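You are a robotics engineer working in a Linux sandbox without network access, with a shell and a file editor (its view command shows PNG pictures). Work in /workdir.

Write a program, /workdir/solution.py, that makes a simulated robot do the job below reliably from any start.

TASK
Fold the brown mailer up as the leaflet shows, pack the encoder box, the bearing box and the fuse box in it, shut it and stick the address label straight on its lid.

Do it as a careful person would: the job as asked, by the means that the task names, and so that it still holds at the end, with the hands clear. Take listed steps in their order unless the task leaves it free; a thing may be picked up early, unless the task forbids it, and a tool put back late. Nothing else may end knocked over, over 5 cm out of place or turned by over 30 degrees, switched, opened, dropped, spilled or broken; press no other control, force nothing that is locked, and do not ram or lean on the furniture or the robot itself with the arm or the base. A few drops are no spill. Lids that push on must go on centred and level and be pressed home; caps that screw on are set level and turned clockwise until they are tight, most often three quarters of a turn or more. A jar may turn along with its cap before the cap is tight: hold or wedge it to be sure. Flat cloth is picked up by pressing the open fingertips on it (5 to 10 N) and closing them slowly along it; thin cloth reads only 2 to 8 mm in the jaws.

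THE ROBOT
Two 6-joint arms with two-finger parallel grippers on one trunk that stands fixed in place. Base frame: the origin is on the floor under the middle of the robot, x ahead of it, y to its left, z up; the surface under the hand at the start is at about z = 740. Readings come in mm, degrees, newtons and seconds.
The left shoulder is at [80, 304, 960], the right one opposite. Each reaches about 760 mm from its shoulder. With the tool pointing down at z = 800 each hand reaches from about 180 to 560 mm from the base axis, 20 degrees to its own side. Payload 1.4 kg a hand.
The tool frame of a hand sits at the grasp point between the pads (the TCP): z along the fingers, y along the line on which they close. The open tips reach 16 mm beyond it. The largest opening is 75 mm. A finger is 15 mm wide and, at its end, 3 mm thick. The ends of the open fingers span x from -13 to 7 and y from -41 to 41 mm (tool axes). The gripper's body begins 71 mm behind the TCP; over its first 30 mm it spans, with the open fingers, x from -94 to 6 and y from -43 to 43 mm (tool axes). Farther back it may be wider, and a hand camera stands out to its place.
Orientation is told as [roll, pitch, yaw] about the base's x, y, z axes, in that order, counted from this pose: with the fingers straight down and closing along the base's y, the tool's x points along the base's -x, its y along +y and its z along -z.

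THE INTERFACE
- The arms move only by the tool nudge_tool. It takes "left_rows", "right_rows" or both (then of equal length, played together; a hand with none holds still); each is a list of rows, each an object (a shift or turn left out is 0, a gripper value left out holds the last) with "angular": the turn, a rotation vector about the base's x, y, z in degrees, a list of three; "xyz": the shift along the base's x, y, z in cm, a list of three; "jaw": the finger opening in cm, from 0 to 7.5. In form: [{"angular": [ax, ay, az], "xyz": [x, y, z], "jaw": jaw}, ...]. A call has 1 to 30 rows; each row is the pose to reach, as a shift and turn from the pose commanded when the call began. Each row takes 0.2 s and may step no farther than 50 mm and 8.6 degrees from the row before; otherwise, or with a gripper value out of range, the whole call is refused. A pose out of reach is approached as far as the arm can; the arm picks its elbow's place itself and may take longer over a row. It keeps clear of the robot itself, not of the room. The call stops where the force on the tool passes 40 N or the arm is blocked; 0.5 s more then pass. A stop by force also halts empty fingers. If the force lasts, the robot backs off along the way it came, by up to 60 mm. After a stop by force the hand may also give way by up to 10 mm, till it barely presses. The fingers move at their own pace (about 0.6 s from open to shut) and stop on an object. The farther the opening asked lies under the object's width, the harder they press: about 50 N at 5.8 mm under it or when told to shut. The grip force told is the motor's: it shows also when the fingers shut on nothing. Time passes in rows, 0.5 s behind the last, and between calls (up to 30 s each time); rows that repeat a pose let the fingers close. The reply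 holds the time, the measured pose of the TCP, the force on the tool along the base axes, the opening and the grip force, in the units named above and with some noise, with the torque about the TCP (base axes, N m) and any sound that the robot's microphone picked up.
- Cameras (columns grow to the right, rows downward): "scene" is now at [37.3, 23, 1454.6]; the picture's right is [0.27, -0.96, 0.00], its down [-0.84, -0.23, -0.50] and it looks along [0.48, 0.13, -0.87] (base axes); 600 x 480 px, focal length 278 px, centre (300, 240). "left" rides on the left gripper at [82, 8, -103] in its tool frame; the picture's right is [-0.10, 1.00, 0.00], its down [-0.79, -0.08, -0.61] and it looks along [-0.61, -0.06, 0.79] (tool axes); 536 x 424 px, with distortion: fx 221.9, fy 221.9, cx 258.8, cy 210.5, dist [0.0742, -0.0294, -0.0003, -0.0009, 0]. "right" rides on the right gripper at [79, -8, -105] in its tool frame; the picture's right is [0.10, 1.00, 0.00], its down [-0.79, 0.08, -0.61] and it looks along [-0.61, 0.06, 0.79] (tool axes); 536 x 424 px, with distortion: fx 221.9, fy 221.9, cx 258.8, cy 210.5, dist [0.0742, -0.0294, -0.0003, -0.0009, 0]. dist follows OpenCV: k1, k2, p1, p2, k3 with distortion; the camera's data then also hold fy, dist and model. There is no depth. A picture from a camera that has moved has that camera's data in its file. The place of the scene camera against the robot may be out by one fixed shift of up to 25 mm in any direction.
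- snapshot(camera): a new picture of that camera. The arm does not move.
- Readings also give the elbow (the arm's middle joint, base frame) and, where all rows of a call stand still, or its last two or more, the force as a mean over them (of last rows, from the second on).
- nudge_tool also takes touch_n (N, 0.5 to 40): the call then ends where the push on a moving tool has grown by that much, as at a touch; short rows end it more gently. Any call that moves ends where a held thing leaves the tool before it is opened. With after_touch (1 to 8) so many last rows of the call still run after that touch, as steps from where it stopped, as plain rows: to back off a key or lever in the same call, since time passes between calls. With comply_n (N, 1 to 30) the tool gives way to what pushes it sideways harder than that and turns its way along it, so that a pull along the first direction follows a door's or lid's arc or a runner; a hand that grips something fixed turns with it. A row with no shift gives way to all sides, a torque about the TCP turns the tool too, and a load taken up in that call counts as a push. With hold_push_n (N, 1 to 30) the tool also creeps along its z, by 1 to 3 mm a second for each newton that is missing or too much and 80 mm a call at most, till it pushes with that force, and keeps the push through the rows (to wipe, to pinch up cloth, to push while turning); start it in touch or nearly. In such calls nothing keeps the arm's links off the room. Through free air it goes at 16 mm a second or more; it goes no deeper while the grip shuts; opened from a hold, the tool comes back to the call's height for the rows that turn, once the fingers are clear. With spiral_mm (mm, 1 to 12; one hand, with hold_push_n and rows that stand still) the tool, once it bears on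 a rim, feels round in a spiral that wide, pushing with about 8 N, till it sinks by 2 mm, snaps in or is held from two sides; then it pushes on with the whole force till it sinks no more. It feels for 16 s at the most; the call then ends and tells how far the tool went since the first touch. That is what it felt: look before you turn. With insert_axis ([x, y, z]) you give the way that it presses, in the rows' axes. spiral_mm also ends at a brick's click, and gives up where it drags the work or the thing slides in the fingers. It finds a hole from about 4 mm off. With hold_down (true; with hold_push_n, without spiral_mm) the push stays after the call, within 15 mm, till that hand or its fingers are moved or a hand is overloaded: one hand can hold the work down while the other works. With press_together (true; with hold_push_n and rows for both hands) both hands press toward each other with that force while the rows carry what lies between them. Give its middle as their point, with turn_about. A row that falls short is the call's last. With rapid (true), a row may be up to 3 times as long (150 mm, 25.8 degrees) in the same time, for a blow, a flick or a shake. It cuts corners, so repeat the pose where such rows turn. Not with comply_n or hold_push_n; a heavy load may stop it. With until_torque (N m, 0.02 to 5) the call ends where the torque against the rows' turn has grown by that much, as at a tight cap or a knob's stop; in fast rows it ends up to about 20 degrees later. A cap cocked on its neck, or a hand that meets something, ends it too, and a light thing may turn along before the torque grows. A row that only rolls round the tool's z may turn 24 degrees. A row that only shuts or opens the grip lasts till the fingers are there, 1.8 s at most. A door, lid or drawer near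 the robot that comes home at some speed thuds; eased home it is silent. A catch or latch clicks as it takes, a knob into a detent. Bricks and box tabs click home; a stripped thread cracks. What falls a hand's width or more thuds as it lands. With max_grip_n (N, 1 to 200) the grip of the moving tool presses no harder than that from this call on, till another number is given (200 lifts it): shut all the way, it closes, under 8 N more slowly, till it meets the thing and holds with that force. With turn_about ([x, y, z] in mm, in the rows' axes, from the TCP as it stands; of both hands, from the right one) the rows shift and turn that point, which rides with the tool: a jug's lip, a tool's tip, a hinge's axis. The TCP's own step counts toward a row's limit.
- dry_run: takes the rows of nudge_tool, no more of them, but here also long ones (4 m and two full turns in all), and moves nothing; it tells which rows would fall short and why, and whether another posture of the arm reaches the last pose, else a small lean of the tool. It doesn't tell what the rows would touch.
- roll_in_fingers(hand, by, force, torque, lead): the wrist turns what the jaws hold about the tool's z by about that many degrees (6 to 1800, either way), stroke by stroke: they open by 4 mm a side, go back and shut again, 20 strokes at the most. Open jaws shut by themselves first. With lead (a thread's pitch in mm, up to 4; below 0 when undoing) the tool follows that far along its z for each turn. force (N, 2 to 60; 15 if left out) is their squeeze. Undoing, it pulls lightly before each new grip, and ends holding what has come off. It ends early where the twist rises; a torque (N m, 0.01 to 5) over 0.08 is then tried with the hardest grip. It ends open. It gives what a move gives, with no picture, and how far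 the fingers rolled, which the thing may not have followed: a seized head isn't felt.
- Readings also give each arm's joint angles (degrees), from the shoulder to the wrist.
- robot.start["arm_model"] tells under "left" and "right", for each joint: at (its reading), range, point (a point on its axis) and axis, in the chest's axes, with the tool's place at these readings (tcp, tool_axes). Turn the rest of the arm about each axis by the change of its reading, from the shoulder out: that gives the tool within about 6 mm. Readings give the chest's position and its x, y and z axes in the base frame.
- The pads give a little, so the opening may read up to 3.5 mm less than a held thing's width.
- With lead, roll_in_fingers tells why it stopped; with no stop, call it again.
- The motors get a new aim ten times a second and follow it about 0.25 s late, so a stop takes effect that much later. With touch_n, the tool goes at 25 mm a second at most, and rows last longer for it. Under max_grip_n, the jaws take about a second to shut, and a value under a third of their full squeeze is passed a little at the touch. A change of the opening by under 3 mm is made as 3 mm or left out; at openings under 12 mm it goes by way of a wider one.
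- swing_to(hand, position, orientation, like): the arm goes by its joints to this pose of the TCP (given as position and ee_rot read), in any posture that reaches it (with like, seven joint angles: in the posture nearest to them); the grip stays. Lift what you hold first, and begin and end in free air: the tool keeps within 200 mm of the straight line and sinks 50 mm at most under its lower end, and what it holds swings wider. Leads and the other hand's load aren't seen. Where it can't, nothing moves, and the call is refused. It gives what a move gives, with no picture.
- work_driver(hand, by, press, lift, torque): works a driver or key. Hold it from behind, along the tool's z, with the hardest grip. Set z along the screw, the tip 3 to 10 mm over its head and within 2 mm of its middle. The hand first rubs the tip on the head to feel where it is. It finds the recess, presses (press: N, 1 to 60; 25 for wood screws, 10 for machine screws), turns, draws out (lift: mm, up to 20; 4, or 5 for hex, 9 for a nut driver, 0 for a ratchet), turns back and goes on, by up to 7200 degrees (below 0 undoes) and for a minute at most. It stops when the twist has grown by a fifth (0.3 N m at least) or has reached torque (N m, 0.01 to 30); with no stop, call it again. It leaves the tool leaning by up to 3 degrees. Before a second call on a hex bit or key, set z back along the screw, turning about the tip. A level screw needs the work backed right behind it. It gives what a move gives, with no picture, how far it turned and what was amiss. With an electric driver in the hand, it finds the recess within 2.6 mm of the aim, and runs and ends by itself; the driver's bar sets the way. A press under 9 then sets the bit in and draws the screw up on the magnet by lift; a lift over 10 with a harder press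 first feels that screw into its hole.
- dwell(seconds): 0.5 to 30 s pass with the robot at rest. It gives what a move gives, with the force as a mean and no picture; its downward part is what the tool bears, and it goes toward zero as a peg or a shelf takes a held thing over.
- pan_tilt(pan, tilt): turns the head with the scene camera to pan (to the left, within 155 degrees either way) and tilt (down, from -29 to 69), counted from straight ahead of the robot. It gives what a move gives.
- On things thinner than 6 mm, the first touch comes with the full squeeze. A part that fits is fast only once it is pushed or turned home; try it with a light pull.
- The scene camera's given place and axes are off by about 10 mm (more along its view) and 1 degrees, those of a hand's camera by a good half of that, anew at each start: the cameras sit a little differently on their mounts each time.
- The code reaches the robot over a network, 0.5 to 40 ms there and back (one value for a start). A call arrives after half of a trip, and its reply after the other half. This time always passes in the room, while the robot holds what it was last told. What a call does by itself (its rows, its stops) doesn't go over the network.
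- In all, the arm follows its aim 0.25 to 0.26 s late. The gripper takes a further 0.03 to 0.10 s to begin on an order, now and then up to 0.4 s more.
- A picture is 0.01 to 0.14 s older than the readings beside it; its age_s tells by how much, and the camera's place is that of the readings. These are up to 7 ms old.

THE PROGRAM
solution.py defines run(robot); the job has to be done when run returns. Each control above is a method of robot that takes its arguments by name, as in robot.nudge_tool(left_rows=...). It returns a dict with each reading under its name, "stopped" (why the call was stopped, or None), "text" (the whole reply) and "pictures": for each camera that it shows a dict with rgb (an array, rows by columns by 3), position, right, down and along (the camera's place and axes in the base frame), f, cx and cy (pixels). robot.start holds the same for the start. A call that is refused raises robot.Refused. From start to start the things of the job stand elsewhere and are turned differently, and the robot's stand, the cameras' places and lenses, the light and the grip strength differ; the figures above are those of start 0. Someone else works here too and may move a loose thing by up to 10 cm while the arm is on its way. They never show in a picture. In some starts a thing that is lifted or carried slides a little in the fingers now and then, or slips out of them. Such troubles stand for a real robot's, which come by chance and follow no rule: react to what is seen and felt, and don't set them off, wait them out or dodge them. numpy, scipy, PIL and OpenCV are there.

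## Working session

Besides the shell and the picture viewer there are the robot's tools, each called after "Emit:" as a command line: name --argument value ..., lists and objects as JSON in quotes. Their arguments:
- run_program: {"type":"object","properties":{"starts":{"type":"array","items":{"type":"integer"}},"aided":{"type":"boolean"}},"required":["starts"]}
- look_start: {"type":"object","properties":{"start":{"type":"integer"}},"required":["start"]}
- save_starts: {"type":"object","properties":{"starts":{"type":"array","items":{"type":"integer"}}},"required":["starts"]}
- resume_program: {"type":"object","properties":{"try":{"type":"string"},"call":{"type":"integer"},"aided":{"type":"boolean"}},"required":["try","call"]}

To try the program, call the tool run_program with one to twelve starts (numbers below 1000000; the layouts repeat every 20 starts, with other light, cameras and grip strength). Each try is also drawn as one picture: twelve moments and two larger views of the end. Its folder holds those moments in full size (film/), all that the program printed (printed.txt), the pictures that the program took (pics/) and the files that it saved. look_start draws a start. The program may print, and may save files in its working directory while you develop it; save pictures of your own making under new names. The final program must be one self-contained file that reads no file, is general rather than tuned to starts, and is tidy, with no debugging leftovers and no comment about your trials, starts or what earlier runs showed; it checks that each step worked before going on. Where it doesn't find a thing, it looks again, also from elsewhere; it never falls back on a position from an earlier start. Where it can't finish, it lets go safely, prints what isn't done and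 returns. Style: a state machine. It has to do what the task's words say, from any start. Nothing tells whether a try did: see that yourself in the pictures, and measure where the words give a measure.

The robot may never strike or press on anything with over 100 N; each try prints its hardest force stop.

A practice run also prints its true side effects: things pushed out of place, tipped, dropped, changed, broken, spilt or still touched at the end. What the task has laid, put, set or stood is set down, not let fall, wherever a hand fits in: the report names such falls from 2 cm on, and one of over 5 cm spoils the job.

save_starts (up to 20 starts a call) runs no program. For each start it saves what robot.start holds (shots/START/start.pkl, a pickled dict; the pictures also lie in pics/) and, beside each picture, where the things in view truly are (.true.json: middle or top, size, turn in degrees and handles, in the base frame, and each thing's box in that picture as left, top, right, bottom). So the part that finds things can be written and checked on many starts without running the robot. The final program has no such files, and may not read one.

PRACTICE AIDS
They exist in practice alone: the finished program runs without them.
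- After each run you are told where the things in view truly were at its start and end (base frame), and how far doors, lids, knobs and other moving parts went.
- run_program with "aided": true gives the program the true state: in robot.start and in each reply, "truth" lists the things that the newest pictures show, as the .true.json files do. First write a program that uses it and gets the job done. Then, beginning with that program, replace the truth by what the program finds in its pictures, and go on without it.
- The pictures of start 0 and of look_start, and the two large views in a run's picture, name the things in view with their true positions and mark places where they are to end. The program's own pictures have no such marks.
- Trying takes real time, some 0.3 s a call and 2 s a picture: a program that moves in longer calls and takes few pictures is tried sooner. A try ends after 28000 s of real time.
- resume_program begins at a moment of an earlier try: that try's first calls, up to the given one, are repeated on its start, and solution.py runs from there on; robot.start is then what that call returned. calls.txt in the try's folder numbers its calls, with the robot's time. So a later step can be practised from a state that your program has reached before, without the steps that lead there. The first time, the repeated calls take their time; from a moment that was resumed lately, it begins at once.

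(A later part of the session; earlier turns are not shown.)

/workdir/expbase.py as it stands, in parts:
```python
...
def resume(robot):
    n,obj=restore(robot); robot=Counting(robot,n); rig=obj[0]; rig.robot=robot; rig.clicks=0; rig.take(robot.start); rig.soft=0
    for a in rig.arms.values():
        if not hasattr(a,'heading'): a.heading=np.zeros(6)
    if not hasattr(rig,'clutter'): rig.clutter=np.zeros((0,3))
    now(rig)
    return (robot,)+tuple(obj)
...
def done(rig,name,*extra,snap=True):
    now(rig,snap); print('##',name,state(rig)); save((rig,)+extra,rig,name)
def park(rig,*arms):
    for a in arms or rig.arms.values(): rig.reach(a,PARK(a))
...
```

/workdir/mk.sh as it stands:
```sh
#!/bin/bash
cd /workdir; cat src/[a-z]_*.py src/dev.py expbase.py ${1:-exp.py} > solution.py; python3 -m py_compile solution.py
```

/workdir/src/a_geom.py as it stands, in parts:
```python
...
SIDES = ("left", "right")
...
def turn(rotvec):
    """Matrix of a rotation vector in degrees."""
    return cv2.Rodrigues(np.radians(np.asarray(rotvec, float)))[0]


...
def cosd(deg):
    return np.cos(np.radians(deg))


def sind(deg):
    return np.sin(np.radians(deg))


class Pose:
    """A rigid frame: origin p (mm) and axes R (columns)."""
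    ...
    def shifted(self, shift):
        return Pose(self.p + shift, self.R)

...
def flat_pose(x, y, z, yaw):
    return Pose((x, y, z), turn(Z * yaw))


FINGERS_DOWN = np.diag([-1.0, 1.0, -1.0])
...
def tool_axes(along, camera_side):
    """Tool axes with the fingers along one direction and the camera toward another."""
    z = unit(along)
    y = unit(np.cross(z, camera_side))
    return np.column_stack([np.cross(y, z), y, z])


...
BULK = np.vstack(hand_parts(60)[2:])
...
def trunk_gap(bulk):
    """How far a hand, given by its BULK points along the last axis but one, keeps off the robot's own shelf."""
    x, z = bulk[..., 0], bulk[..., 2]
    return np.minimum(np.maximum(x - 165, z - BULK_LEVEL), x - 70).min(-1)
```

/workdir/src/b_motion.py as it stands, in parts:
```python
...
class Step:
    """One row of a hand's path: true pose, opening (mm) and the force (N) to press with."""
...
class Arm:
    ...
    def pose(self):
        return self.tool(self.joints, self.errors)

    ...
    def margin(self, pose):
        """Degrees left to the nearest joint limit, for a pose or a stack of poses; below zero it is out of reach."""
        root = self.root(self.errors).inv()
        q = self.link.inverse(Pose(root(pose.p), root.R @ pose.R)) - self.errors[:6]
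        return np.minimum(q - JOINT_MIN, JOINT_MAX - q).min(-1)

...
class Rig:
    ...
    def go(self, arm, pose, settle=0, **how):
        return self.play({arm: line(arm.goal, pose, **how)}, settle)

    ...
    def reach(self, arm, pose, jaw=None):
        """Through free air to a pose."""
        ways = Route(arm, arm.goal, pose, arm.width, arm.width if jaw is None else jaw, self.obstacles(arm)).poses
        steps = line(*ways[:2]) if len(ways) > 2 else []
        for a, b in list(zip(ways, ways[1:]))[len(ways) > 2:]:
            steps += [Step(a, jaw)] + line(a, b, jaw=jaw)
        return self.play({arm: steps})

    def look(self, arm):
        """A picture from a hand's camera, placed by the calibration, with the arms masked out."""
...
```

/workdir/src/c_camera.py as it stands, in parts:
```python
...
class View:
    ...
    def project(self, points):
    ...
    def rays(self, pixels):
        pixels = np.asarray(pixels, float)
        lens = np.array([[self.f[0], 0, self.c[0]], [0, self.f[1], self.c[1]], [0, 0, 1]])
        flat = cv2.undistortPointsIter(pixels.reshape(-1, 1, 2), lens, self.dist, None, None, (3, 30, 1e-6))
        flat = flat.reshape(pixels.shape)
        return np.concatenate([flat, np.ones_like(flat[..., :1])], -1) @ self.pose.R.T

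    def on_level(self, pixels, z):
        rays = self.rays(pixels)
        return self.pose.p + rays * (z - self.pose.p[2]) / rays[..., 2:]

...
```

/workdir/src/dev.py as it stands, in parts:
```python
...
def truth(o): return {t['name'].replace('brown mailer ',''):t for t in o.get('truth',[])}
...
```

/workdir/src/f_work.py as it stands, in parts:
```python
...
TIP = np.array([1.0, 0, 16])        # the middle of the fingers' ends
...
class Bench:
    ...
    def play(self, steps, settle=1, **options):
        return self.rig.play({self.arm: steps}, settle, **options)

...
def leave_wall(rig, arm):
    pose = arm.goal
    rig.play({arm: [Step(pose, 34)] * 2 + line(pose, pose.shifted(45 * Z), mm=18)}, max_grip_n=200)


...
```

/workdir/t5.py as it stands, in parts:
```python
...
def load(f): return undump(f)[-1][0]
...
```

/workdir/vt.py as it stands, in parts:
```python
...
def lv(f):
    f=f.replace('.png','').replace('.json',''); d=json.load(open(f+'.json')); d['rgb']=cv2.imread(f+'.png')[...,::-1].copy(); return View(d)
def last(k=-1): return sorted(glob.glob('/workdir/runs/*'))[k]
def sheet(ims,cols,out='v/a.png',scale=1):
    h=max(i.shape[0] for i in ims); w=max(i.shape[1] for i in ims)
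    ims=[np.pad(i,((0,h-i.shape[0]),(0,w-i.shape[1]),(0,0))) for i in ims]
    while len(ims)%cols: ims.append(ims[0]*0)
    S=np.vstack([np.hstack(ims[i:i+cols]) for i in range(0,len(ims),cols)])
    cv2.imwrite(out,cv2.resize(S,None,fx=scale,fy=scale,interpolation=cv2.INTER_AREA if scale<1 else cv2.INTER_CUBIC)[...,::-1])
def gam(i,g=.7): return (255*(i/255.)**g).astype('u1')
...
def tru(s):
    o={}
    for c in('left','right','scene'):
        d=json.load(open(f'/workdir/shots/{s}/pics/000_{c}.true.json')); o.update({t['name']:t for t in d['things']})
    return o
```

View /workdir/v/a.png

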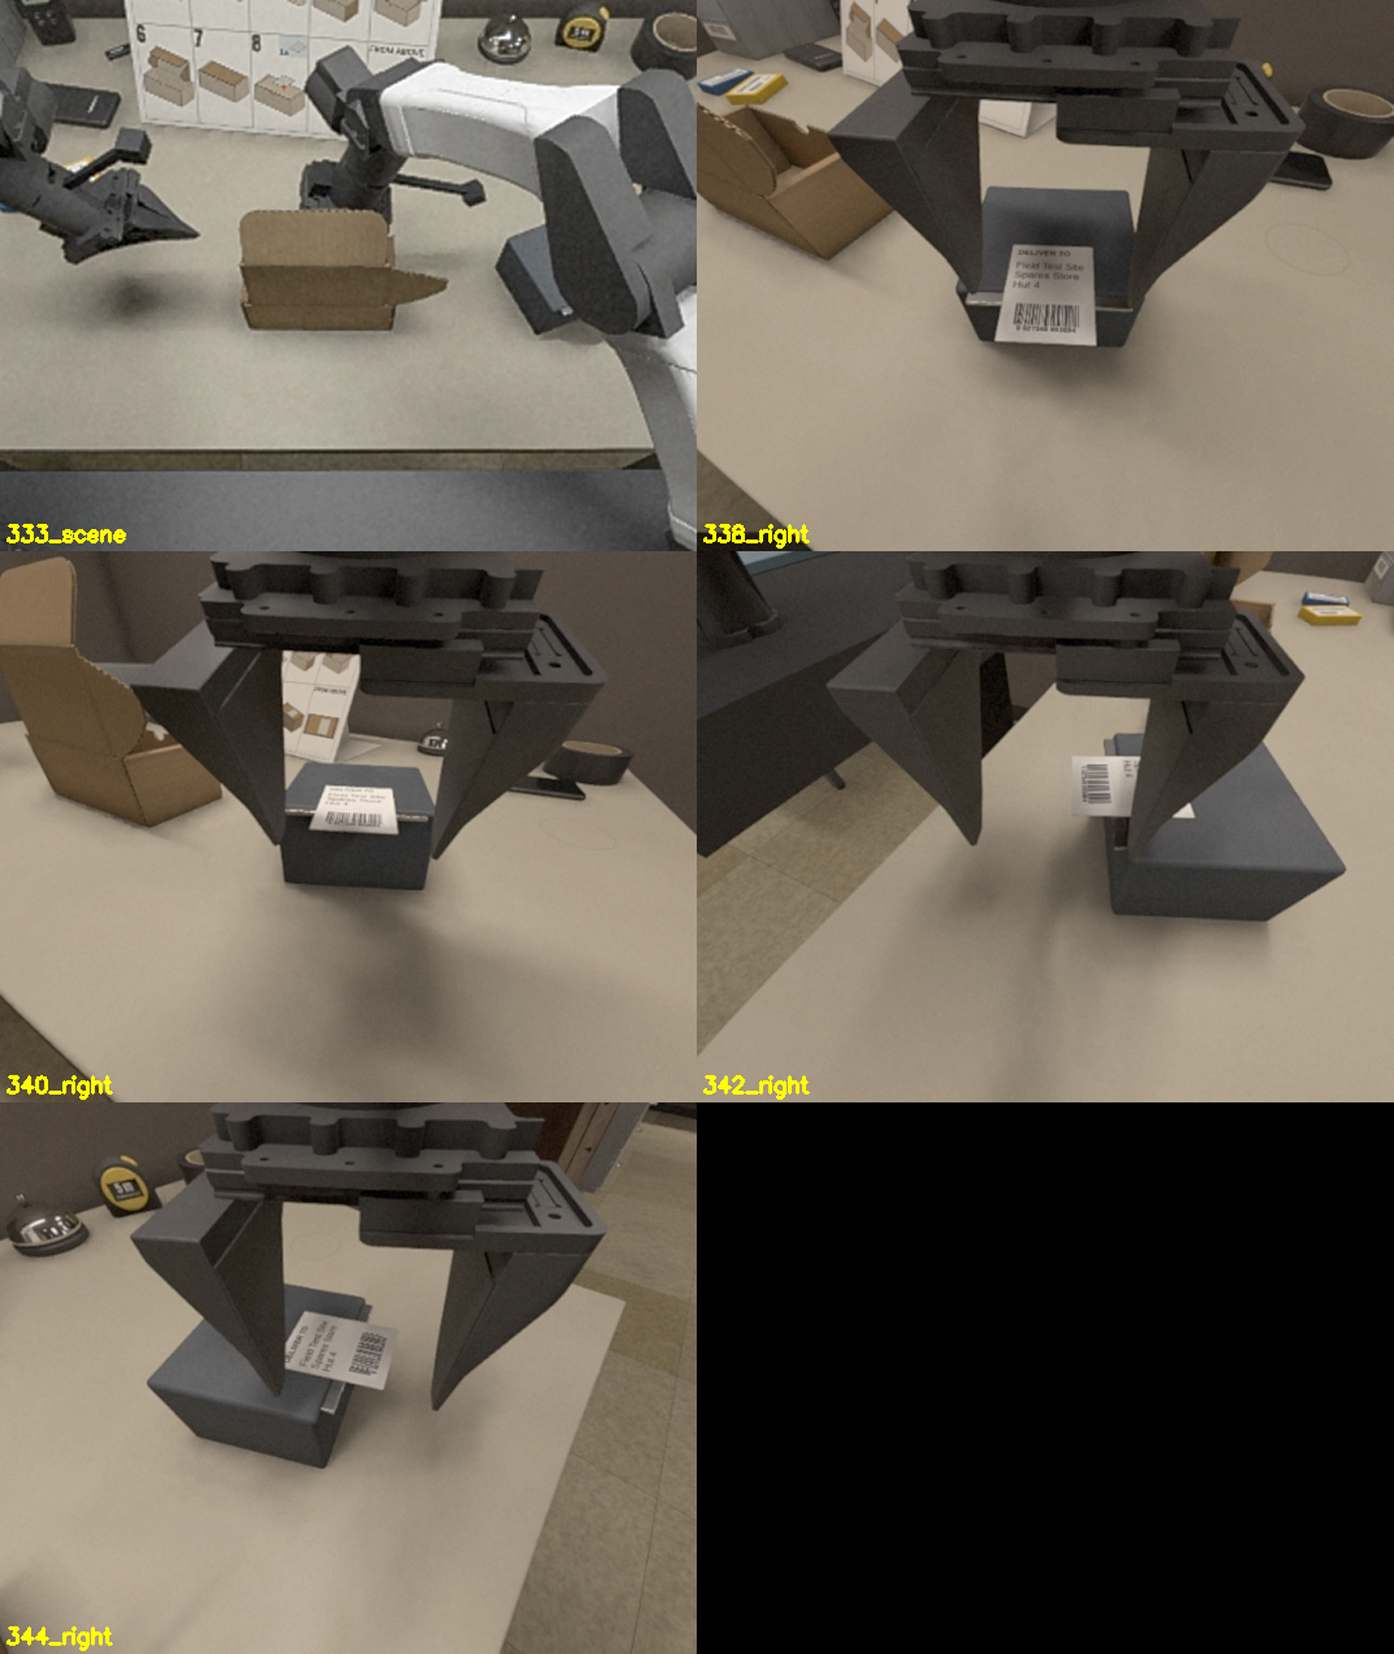

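```bash
cd /workdir; python3 - <<'E'
from vt import *
v=lv(last()+'/pics/333_scene.png')
k=340/536/1.3
for p in ((140,127),(430,135)):
    print(v.on_level(np.array([[130+p[0]*k,90+p[1]*270/424/1.3]]),745))
E
cat > exp.py <<'E'
def main(robot):
    robot,rig,*_=resume(robot); L,R=rig.left,rig.right
    leave_wall(rig,R); park(rig,R); park(rig,L)
    for p,pitch,yaw in (([600,-120,880],-55,5),([640,-80,900],-45,10),([660,-20,880],-60,15)):
        P=Pose(p,turn(Z*yaw)@turn(Y*pitch)@FINGERS_DOWN); print(R.margin(P))
        if R.margin(P)>2: rig.reach(R,P,75); rig.play({R:[Step(P)]},2); rig.look(R)
E
./mk.sh
```

```text
[[686.7 318.8 745. ]]
[[ 674.5 -116.   745. ]]
```

```bash
cd /workdir; sed -i 's/for p,pitch,yaw in .*/for p,pitch,yaw in (([590,-90,800],-40,10),([620,-70,810],-50,15),([620,-10,830],-55,20)):/' exp.py; ./mk.sh
```

```text
(no output)
```

Emit:
resume_program --try "125_start4" --call 267 --aided true

```text
start 4: the program ran to its end; ended at 511 s after 12 calls; force stops 0; side effects: none; picture: runs/127_start4/film.png
truly, at the start (base frame, mm): brown mailer middle [381.0, 39.0, 741.0], turned -94.0 degrees; encoder box middle [578.0, 373.0, 748.0], turned 28.0 degrees; brown mailer inside top [385.0, 39.0, 743.0], turned -94.0 degrees; bearing box middle [576.0, 457.0, 748.0], turned 180.0 degrees; fuse box middle [517.0, 258.0, 748.0], turned -120.0 degrees; address label middle [377.0, -287.0, 815.0], turned -67.0 degrees; label feeder middle [420.0, -268.0, 777.0], turned -67.0 degrees; brown mailer right inner wall middle [368.0, -165.0, 741.0], turned to -0.0 degrees (shut 90.0, open 0.0); brown mailer right wall top middle [371.0, -126.0, 741.0], turned to -0.0 degrees (shut 90.0, open 0.0); brown mailer right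 outer wall middle [373.0, -86.0, 741.0], turned to -0.0 degrees (shut 90.0, open 0.0); brown mailer right front ear middle [293.0, -61.0, 741.0], turned to -0.0 degrees (shut 90.0, open 0.0); brown mailer right back ear middle [456.0, -71.0, 741.0], turned to 0.0 degrees (shut 90.0, open 0.0); brown mailer left inner wall middle [394.0, 242.0, 741.0], turned to -0.0 degrees (shut 90.0, open 0.0); brown mailer right lid wing middle [537.0, -74.0, 741.0], turned to 0.0 degrees (shut 90.0, open 0.0)
truly, at the end (base frame, mm): brown mailer middle [407.0, 36.0, 741.0], turned 90.0 degrees; encoder box middle [578.0, 373.0, 748.0], turned 28.0 degrees; brown mailer inside top [403.0, 36.0, 743.0], turned 90.0 degrees; bearing box middle [576.0, 457.0, 748.0], turned 180.0 degrees; fuse box middle [293.0, 559.0, 748.0], turned -154.0 degrees; address label middle [377.0, -287.0, 815.0], turned -67.0 degrees; leaflet middle [770.0, 90.0, 873.0], turned -97.0 degrees; brown mailer front wall middle [453.0, 36.0, 778.0], turned to 90.8 degrees (shut 90.0, open 0.0); brown mailer left front ear middle [432.0, -49.0, 776.0], turned to 89.4 degrees (shut 90.0, open 0.0); brown mailer left wall top middle [407.0, -49.0, 815.0], turned to 87.0 degrees (shut 90.0, open 0.0); brown mailer left inner wall middle [407.0, -45.0, 779.0], turned to 92.4 degrees (shut 90.0, open 0.0); brown mailer right lid wing middle [388.0, 113.0, 857.0], turned to 91.6 degrees (shut 90.0, open 0.0); brown mailer right wall top middle [408.0, 122.0, 815.0], turned to 87.8 degrees (shut 90.0, open 0.0); brown mailer right outer wall middle [408.0, 125.0, 778.0], turned to 89.6 degrees (shut 90.0, open 0.0); brown mailer lid middle [361.0, 37.0, 859.0], turned to 2.1 degrees (shut 90.0, open 0.0); brown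 mailer left lid wing middle [360.0, -67.0, 858.0], turned to 0.2 degrees (shut 90.0, open 0.0)
truly, parts that move: brown mailer right inner wall turns from 90 (shut) to 0 (open) degrees: -0 at the start, -0 to 91.7 on the way, 91.7 at the end; brown mailer right wall top turns from 90 (shut) to 0 (open) degrees: -0 at the start, -0 to 87.8 on the way, 87.8 at the end; brown mailer right outer wall turns from 90 (shut) to 0 (open) degrees: -0 at the start, -0 to 89.6 on the way, 89.6 at the end; brown mailer right front ear turns from 90 (shut) to 0 (open) degrees: -0 at the start, -0 to -0 on the way, -0 at the end; brown mailer right back ear turns from 90 (shut) to 0 (open) degrees: 0 at the start, 0 to 89.4 on the way, 89.4 at the end; brown mailer left inner wall turns from 90 (shut) to 0 (open) degrees: -0 at the start, -0 to 92.4 on the way, 92.4 at the end; brown mailer right lid wing turns from 90 (shut) to 0 (open) degrees: 0 at the start, 0 to 91.6 on the way, 91.6 at the end; brown mailer left front ear turns from 90 (shut) to 0 (open) degrees: 89.4 at the start, 89.4 to 89.4 on the way, 89.4 at the end
restored /workdir/runs/125_start4/ck_267_w1.pkl 1.1
[268] leave_wall: r[-43.9 -43.8  96.8] e[-1.2 -3.8  1.8] w34 M[407.  36.  90.] 
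70.61238364965291
[272] main: r[-122.9 -189.1   41.4] e[ 1.4  3.2 -2.6] w75 M[407.  36.  90.] 
69.13980412617457
[275] main: r[-102.6 -223.4   56.3] e[0.3 0.7 0.4] w75 M[407.  36.  90.] 
67.83687289111074
[278] main: r[ -41.5 -221.4   72.4] e[ 0.2  3.2 -4.5] w75 M[407.  36.  90.]
```

```bash
cd /workdir; python3 vt.py . 334 9999 2 1.4
```

```text
4
```

View /workdir/v/a.png

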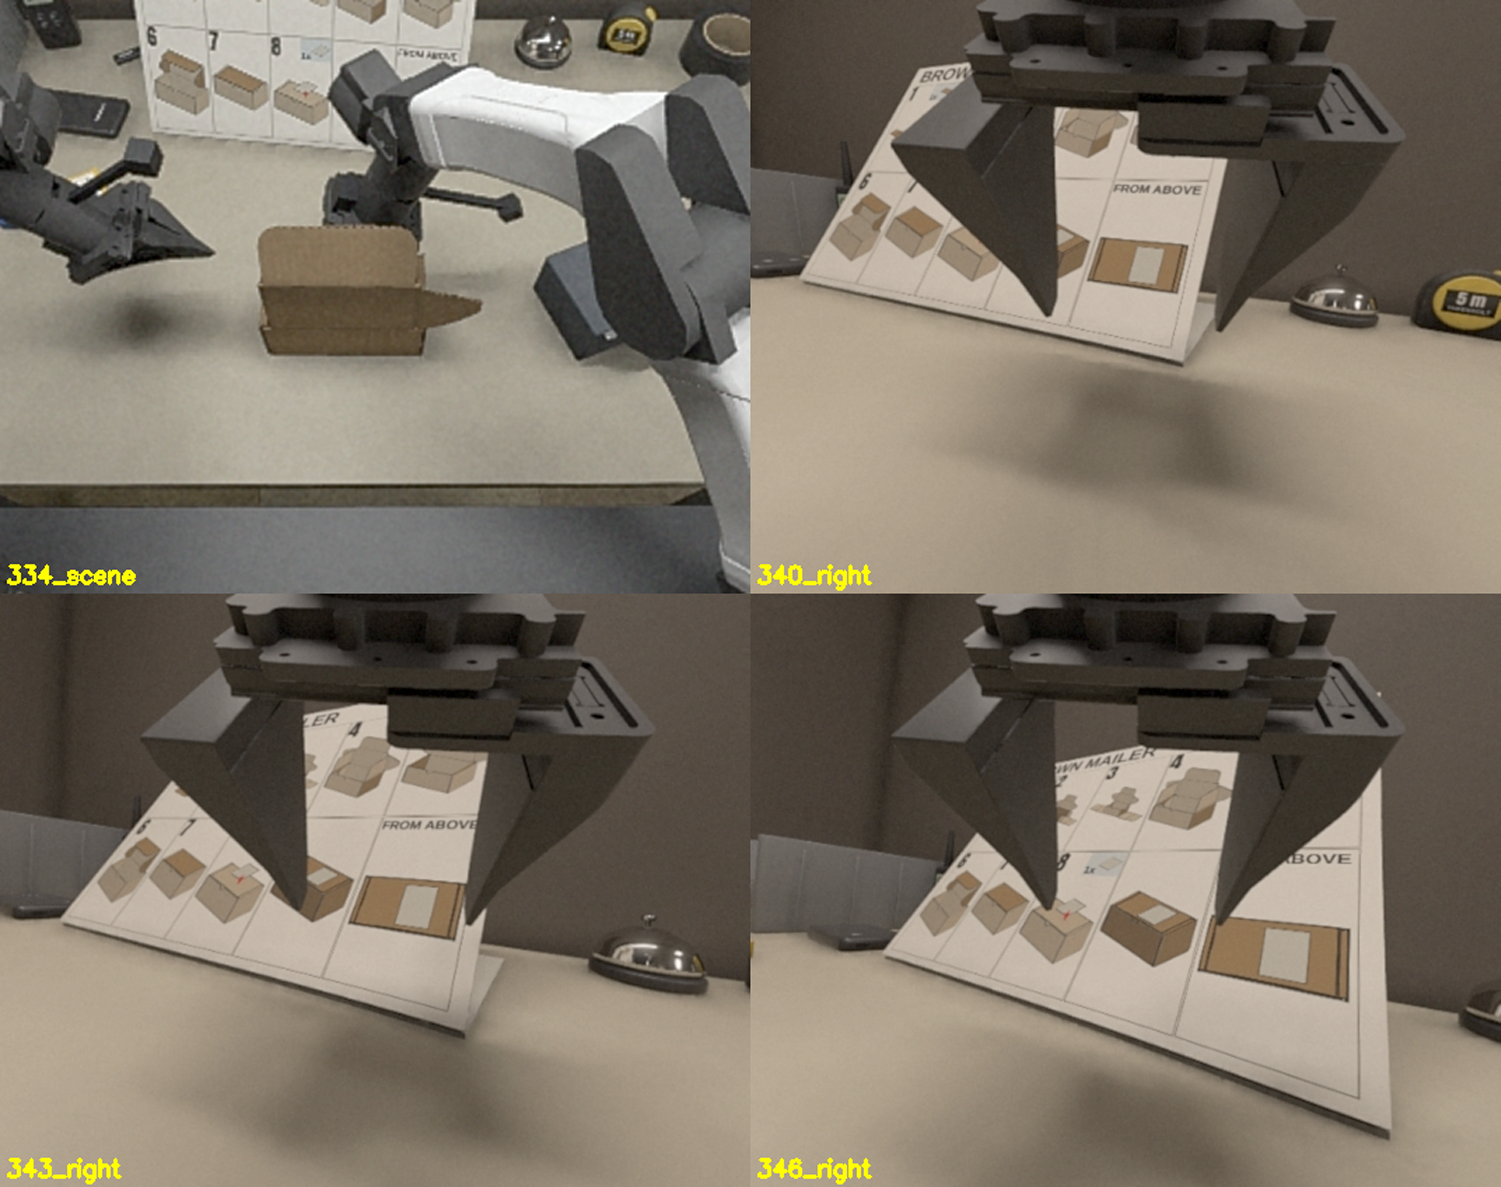

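```bash
cd /workdir; python3 - <<'E'
from vt import *
v=lv(last()+'/pics/346_right.png')
# box corners in the flipped, 1.4x sheet
c=np.array([[1207,914],[1349,929],[1348,1001],[1198,969]],float)-[750,593]
c=np.array([535,423])-c/1.4
r=v.rays(c)@v.pose.R; n=r[:,:2]/r[:,2:]
W,H=183,96; k=5
dst=np.array([[0,0],[W,0],[W,H],[0,H]],float)*k+60
Hm=cv2.getPerspectiveTransform(dst.astype('f4'),n.astype('f4'))
g=np.mgrid[0:H*k+120,0:W*k+120][::-1].transpose(1,2,0).astype('f4')
q=cv2.perspectiveTransform(g,Hm); P=v.pose(np.concatenate([q,np.ones_like(q[...,:1])],-1)*100)
px=v.project(P).astype('f4'); im=cv2.remap(v.rgb,px[...,0],px[...,1],cv2.INTER_CUBIC)
cv2.imwrite('v/a.png',gam(im)[...,::-1])
row=im[250:350].mean(0).astype(float); b=row[:,2]
e=np.nonzero(np.diff((b>(b[200]+b[600])/2)*1))[0]; print((e-60)/k-W/2)
col=im[:,520:660].mean(1)[:,2]; e=np.nonzero(np.diff((col>(b[200]+b[600])/2)*1))[0]; print((e-60)/k-H/2)
E
```

```text
[-90.3  -5.9  47.9  91.1]
[-50.2 -37.2  35.2  48.4]
```

View /workdir/v/a.png

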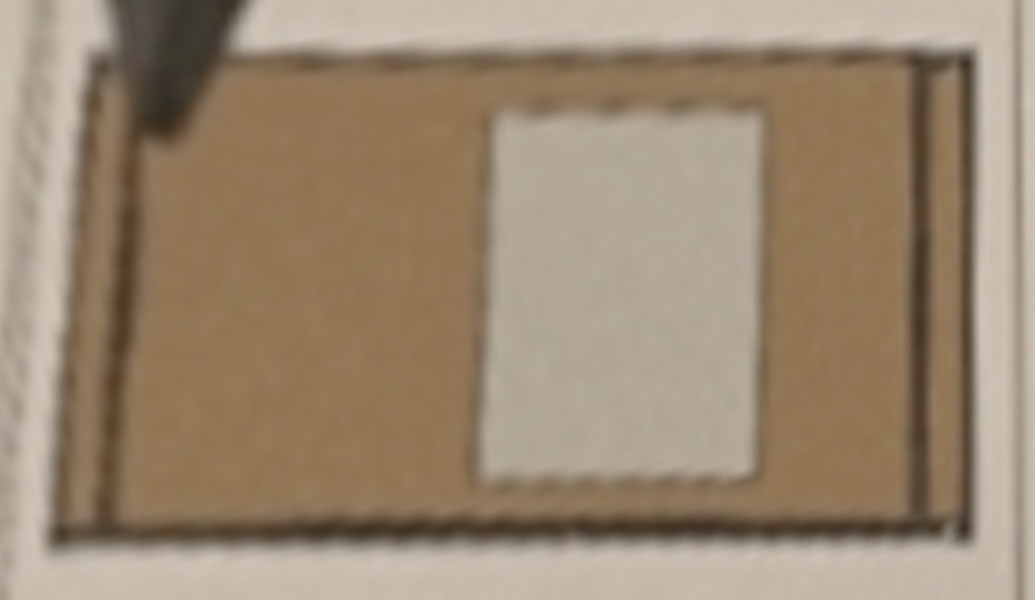

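```bash
cd /workdir; python3 - <<'E'
from vt import *
ims=[]
for s in range(20):
    t=tru(s); l=t.get('leaflet')
    if not l: continue
    best=None
    v=lv(f'shots/{s}/pics/000_scene.png')
    P=flat_pose(*l['centre'],l['yaw'])
    c=v.project(P([150,-60,-75])).astype(int)
    im=gam(v.rgb[max(c[1]-28,0):c[1]+28,c[0]-45:c[0]+35]); ims.append(cv2.resize(im,(320,224),interpolation=cv2.INTER_CUBIC))
print(l)
sheet(ims,5)
E
```

```text
NoneTraceback (most recent call last):
  File "<stdin>", line 12, in <module>
  File "/workdir/vt.py", line 7, in sheet
    h=max(i.shape[0] for i in ims); w=max(i.shape[1] for i in ims)
ValueError: max() iterable argument is empty
```

View /workdir/v/a.png

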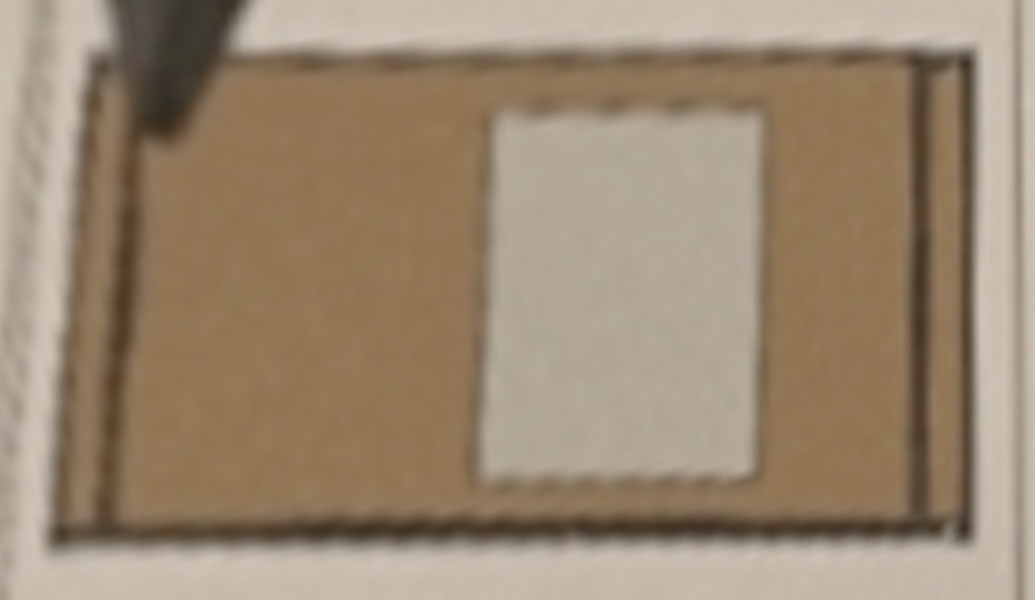

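```bash
cd /workdir; python3 - <<'E'
from vt import *
ims=[]
for s in range(20):
    v=lv(f'shots/{s}/pics/000_scene.png')
    m=(v.shade>1.12)&(v.tint<.5); m[200:]=0; m[:,:150]=0; m[:,480:]=0
    d=cv2.boxFilter(m.astype('f4'),-1,(121,71))*cv2.boxFilter((np.abs(cv2.Laplacian(v.light,-1))>6).astype('f4'),-1,(121,71)); y,x=np.unravel_index(d.argmax(),d.shape)
    im=v.rgb[max(y-10,0):y+60,x-10:x+95]; im=cv2.resize(gam(im),(378,252),interpolation=cv2.INTER_CUBIC); cv2.putText(im,str(s),(4,240),0,.7,(255,0,0),2); ims.append(im)
sheet(ims,4)
E
```

```text
(no output)
```

View /workdir/v/a.png

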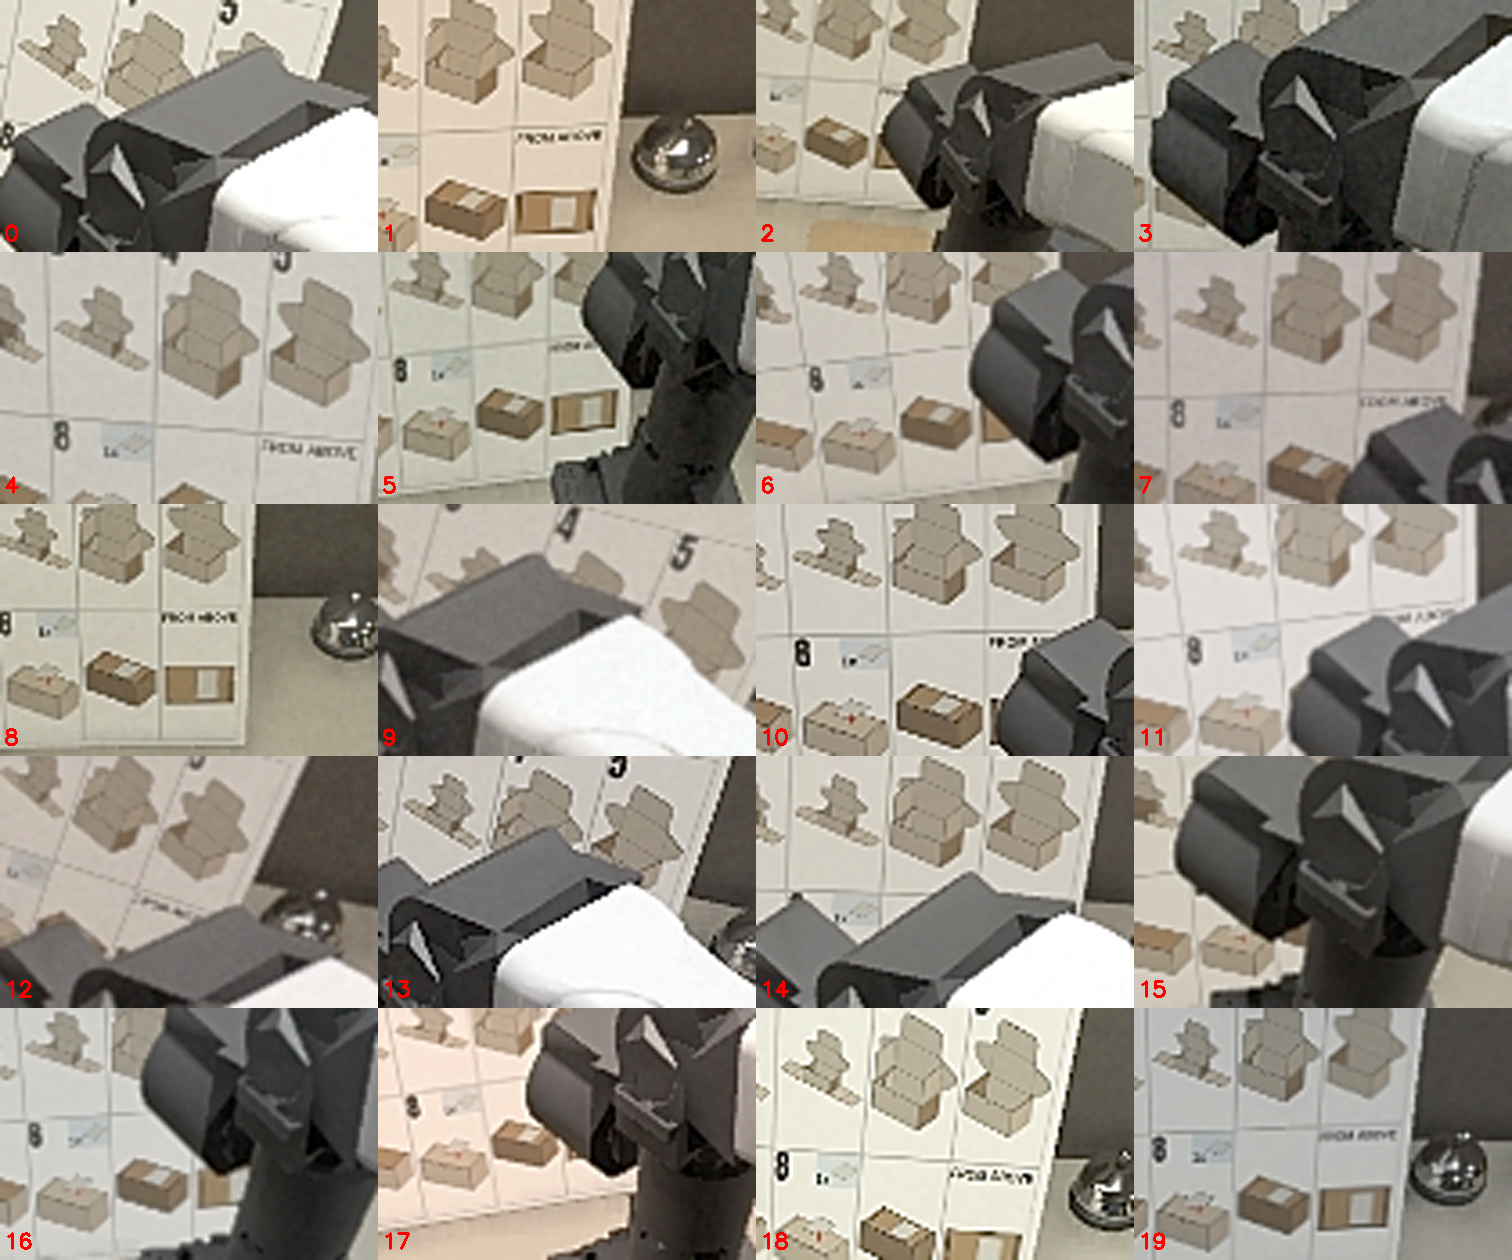

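```bash
cd /workdir; cat > t8.py <<'E'
from vt import *
import pickle
st=pickle.load(open('shots/4/start.pkl','rb'))
A={s:Arm(s,st) for s in SIDES}
for s in range(20):
    t=tru(s); l=t.get('address label')
    if not l: print(s,'no label'); continue
    P=flat_pose(*l['centre'],l['yaw']); out=[]
    for a in (A['right'],):
      for cs in (-1,1):
        row=[]
        for tilt in (20,30,40,50,60,70,80):
            R=P.R@tool_axes([0,sind(tilt),-cosd(tilt)],cs*X); T=Pose(P([0,-22,0])-R@TIP,R)
            ps=[T,T.shifted(-25*R[:,2]),T.shifted(Z*50)]
            m=min(a.margin(p) for p in ps); g=min(trunk_gap(p(BULK)) for p in ps)
            row.append(f'{m:4.0f}'+('*' if g<0 else ' '))
        out.append(''.join(row))
    print(f'{s:2d}',[int(x) for x in l['centre'][:2]],f"{l['yaw']+90:4.0f}",' | '.join(out))
E
python3 t8.py
```

```text
 0 [480, -233]   38   49   58   49   41   35   30    3  |   -0   -1   -2   -0    3    7  -23 
 1 [410, -426]    5   52   43   34   26   20   17* -11* |    5    3    3    3    3  -14* -49*
 2 [633, -437]   34  -35  -15   17   37   35   27   20  |  -22  -23  -23  -21  -17   -9    5 
 3 [376, -446]  -25   37   26   15    4   -3* -41* -69* |   37   26   15    4   -3  -40* -69*
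 4 [377, -287]   23   37   29   20   13    7    4* -30* |   11    9    7   -3  -11* -67* -85*
 5 [378, -456]    4   50   42   35   28   23*  20*  -2* |   -2   -5   -6   -7   -5*  -8* -42*
 6 [411, -498]  -18   49   42   31   22   15    1* -28* |   22   21   21   14    6  -18  -47*
 7 [585, -320]  -35   -5   -5   -5   -3    1    8    4  |   33   49   59   51   44   37   23 
 8 [405, -310]    4   38   27   16    7   -1  -29* -60* |   30   24   13    2   -6  -52* -77*
 9 [352, -218]  -34  -31  -38  -46  -55  -58* -60* -52* |   46   44   41   39   29   19*   9*
10 [354, -393]   -5   32   23   14    5   -2* -20* -55* |   22   16    5   -6  -35*-159*-155*
11 [439, -431]   37   37   43   49   39   29   19    9  |  -36  -41  -45  -49  -54  -59  -58 
12 [492, -137]    0   10    9   10   11   13    5  -21  |   49   58   51   42   35   23   -3 
13 [379, -223]  -14    1   -1   -3   -4   -4* -25* -60* |   43   35   28   21   16*  13* -11*
14 [464, -269]   34   50   54   45   37   31   28    1  |   -1   -3   -3   -2    1    3  -28 
15 [318, -391]  -31   19    9   -1* -11*-101*-150*-149* |   25   16    7   -1   -8* -35* -66*
16 [489, -390]  -27   17   17   17   18   15   -5  -32  |   52   52   41   32   25   12  -15 
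17 [446, -454]   21   43   53   53   43   33   23   15  |  -18  -21  -23  -23  -22  -16   -2 
18 [427, -339]   23   52   45   37   30   24   21   -4  |   -1   -3   -4   -4   -1   -7* -40*
19 [538, -283]   -3   28   28   28   28   25    5  -20  |   40   40   39   35   28    9  -15 
```

```bash
cd /workdir; cat > exp.py <<'E'
def lab(rig):
    t=truth(rig.robot.last); return {k:{q:v[q] for q in('centre','yaw','tilt','foot_top_z','size')} for k,v in t.items() if 'label' in k}
def main(robot):
    robot,rig,*_=resume(robot); L,R=rig.left,rig.right
    leave_wall(rig,R); park(rig,R); park(rig,L)
    P=flat_pose(377,-287,815,-67); tilt=40
    Rr=P.R@tool_axes([0,sind(tilt),-cosd(tilt)],-X); T=Pose(P([0,-21,1])-Rr@TIP,Rr)
    rig.reach(R,T.shifted(-40*Rr[:,2]),36); rig.go(R,T,settle=2,mm=10); rig.look(R); print(lab(rig))
    rig.play({R:[Step(T,20),Step(T,10),Step(T,0)]},3); rig.look(R); print(lab(rig),R.width,R.force)
    done(rig,'pinched',snap=False)
    for d in ([0,0,8],[0,0,20],[0,-5,35],[0,-20,60]):
        rig.go(R,T.shifted(P.R@d),settle=2,mm=5); rig.look(R); print(lab(rig),R.width,R.force)
    done(rig,'lifted')
E
./mk.sh
```

```text
(no output)
```

Emit:
resume_program --try "125_start4" --call 267 --aided true

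```text
start 4: the program ran to its end; ended at 516 s after 18 calls; force stops 0; side effects: parcel label is still touched; picture: runs/128_start4/film.png
truly, at the start (base frame, mm): brown mailer middle [381.0, 39.0, 741.0], turned -94.0 degrees; encoder box middle [578.0, 373.0, 748.0], turned 28.0 degrees; brown mailer inside top [385.0, 39.0, 743.0], turned -94.0 degrees; bearing box middle [576.0, 457.0, 748.0], turned 180.0 degrees; fuse box middle [517.0, 258.0, 748.0], turned -120.0 degrees; address label middle [377.0, -287.0, 815.0], turned -67.0 degrees; label feeder middle [420.0, -268.0, 777.0], turned -67.0 degrees; brown mailer right inner wall middle [368.0, -165.0, 741.0], turned to -0.0 degrees (shut 90.0, open 0.0); brown mailer right wall top middle [371.0, -126.0, 741.0], turned to -0.0 degrees (shut 90.0, open 0.0); brown mailer right outer wall middle [373.0, -86.0, 741.0], turned to -0.0 degrees (shut 90.0, open 0.0); brown mailer right front ear middle [293.0, -61.0, 741.0], turned to -0.0 degrees (shut 90.0, open 0.0); brown mailer right back ear middle [456.0, -71.0, 741.0], turned to 0.0 degrees (shut 90.0, open 0.0); brown mailer left inner wall middle [394.0, 242.0, 741.0], turned to -0.0 degrees (shut 90.0, open 0.0); brown mailer right lid wing middle [537.0, -74.0, 741.0], turned to 0.0 degrees (shut 90.0, open 0.0)
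truly, at the end (base frame, mm): brown mailer middle [407.0, 36.0, 741.0], turned 90.0 degrees; encoder box middle [578.0, 373.0, 748.0], turned 28.0 degrees; brown mailer inside top [403.0, 36.0, 743.0], turned 90.0 degrees; bearing box middle [576.0, 457.0, 748.0], turned 180.0 degrees; fuse box middle [293.0, 559.0, 748.0], turned -154.0 degrees; address label middle [355.0, -297.0, 855.0], turned -67.0 degrees; label feeder middle [420.0, -268.0, 777.0], turned -67.0 degrees; brown mailer right lid wing middle [388.0, 113.0, 857.0], turned to 91.6 degrees (shut 90.0, open 0.0); brown mailer left lid wing middle [360.0, -67.0, 858.0], turned to 0.2 degrees (shut 90.0, open 0.0); brown mailer right wall top middle [408.0, 122.0, 815.0], turned to 87.8 degrees (shut 90.0, open 0.0); brown mailer right outer wall middle [408.0, 125.0, 778.0], turned to 89.6 degrees (shut 90.0, open 0.0); brown mailer left wall top middle [407.0, -49.0, 815.0], turned to 87.0 degrees (shut 90.0, open 0.0); brown mailer left inner wall middle [407.0, -45.0, 779.0], turned to 92.4 degrees (shut 90.0, open 0.0); brown mailer tuck flap middle [374.0, 37.0, 935.0], turned to 19.4 degrees (shut 90.0, open 0.0); brown mailer left front ear middle [432.0, -49.0, 776.0], turned to 89.4 degrees (shut 90.0, open 0.0); brown mailer lid middle [361.0, 37.0, 859.0], turned to 2.1 degrees (shut 90.0, open 0.0)
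truly, parts that move: brown mailer right inner wall turns from 90 (shut) to 0 (open) degrees: -0 at the start, -0 to 91.7 on the way, 91.7 at the end; brown mailer right wall top turns from 90 (shut) to 0 (open) degrees: -0 at the start, -0 to 87.8 on the way, 87.8 at the end; brown mailer right outer wall turns from 90 (shut) to 0 (open) degrees: -0 at the start, -0 to 89.6 on the way, 89.6 at the end; brown mailer right front ear turns from 90 (shut) to 0 (open) degrees: -0 at the start, -0 to -0 on the way, -0 at the end; brown mailer right back ear turns from 90 (shut) to 0 (open) degrees: 0 at the start, 0 to 89.4 on the way, 89.4 at the end; brown mailer left inner wall turns from 90 (shut) to 0 (open) degrees: -0 at the start, -0 to 92.4 on the way, 92.4 at the end; brown mailer right lid wing turns from 90 (shut) to 0 (open) degrees: 0 at the start, 0 to 91.6 on the way, 91.6 at the end; brown mailer left front ear turns from 90 (shut) to 0 (open) degrees: 89.4 at the start, 89.4 to 89.4 on the way, 89.4 at the end
0, 'tilt': 0, 'foot_top_z': [815.0, 816.0], 'size': [55.0, 72.0, 0.0]}, 'label feeder': {'centre': [420.0, -268.0, 777.0], 'yaw': -67.0, 'tilt': 0, 'foot_top_z': [740.0, 815.0], 'size': [120.0, 118.0, 75.0]}}
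[274] main: r[-330.1   47.1   82.4] e[ 0.7 -1.9  8.9] w1 M[407.  36.  90.] 
{'address label': {'centre': [384.0, -285.0, 824.0], 'yaw': -66.0, 'tilt': 0, 'foot_top_z': [815.0, 832.0], 'size': [55.0, 72.0, 0.0]}, 'label feeder': {'centre': [420.0, -268.0, 777.0], 'yaw': -67.0, 'tilt': 0, 'foot_top_z': [740.0, 815.0], 'size': [120.0, 118.0, 75.0]}} 1.1 [-4.6 -0.6  6. ]
## pinched M[407.  36.  90.] F=91 B=89 Lid=2 T=19 Lo=90 Lt=87 Li=92 Lfe=89 Lbe=89 Ro=90 Rt=88 Ri=92 Rfe=89 Rbe=89 Rw=92
== checkpoint pinched: call 275 t=507.7
[276] main: r[-329.7   46.4   84.7] e[ 1.3 -2.7  3.5] w1 M[407.  36.  90.] 
{'address label': {'centre': [384.0, -285.0, 825.0], 'yaw': -66.0, 'tilt': 3, 'foot_top_z': [815.0, 834.0], 'size': [55.0, 72.0, 0.0]}, 'label feeder': {'centre': [420.0, -268.0, 777.0], 'yaw': -67.0, 'tilt': 0, 'foot_top_z': [740.0, 815.0], 'size': [120.0, 118.0, 75.0]}} 0.9 [ 0.3 -0.4 -4. ]
[278] main: r[-329.9   49.6   93.5] e[1.3 0.3 0.5] w1 M[407.  36.  90.] 
{'address label': {'centre': [380.0, -286.0, 829.0], 'yaw': -67.0, 'tilt': 19, 'foot_top_z': [815.0, 843.0], 'size': [55.0, 72.0, 0.0]}, 'label feeder': {'centre': [420.0, -268.0, 777.0], 'yaw': -67.0, 'tilt': 0, 'foot_top_z': [740.0, 815.0], 'size': [120.0, 118.0, 75.0]}} 0.6 [ 0.1  0.1 -4.2]
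[280] main: r[-332.    54.3  107.6] e[ 1.1  0.5 -0.5] w1 M[407.  36.  90.] 
{'address label': {'centre': [373.0, -288.0, 836.0], 'yaw': -67.0, 'tilt': 34, 'foot_top_z': [815.0, 857.0], 'size': [55.0, 72.0, 0.0]}, 'label feeder': {'centre': [420.0, -268.0, 777.0], 'yaw': -67.0, 'tilt': 0, 'foot_top_z': [740.0, 815.0], 'size': [120.0, 118.0, 75.0]}} 0.6 [ 1.1  0.9 -4.5]
call cut short: stopped in row 5 (right hand): the held thing left the tool; the commanded pose is now the measured one []
[283] main: r[-338.6   67.   134. ] e[ 0.4 -0.7  1. ] w1 M[407.  36.  90.] 
{'address label': {'centre': [355.0, -297.0, 855.0], 'yaw': -67.0, 'tilt': 53, 'foot_top_z': [826.0, 884.0], 'size': [55.0, 72.0, 0.0]}, 'label feeder': {'centre': [420.0, -268.0, 777.0], 'yaw': -67.0, 'tilt': 0, 'foot_top_z': [740.0, 815.0], 'size': [120.0, 118.0, 75.0]}} 0.6 [ 1.6  0.4 -3.8]
## lifted M[407.  36.  90.] F=91 B=89 Lid=2 T=19 Lo=90 Lt=87 Li=92 Lfe=89 Lbe=89 Ro=90 Rt=88 Ri=92 Rfe=89 Rbe=89 Rw=92
== checkpoint lifted: call 285 t=515.8
```

```bash
cd /workdir; python3 vt.py . 335 9999 3 1
```

```text
7
```

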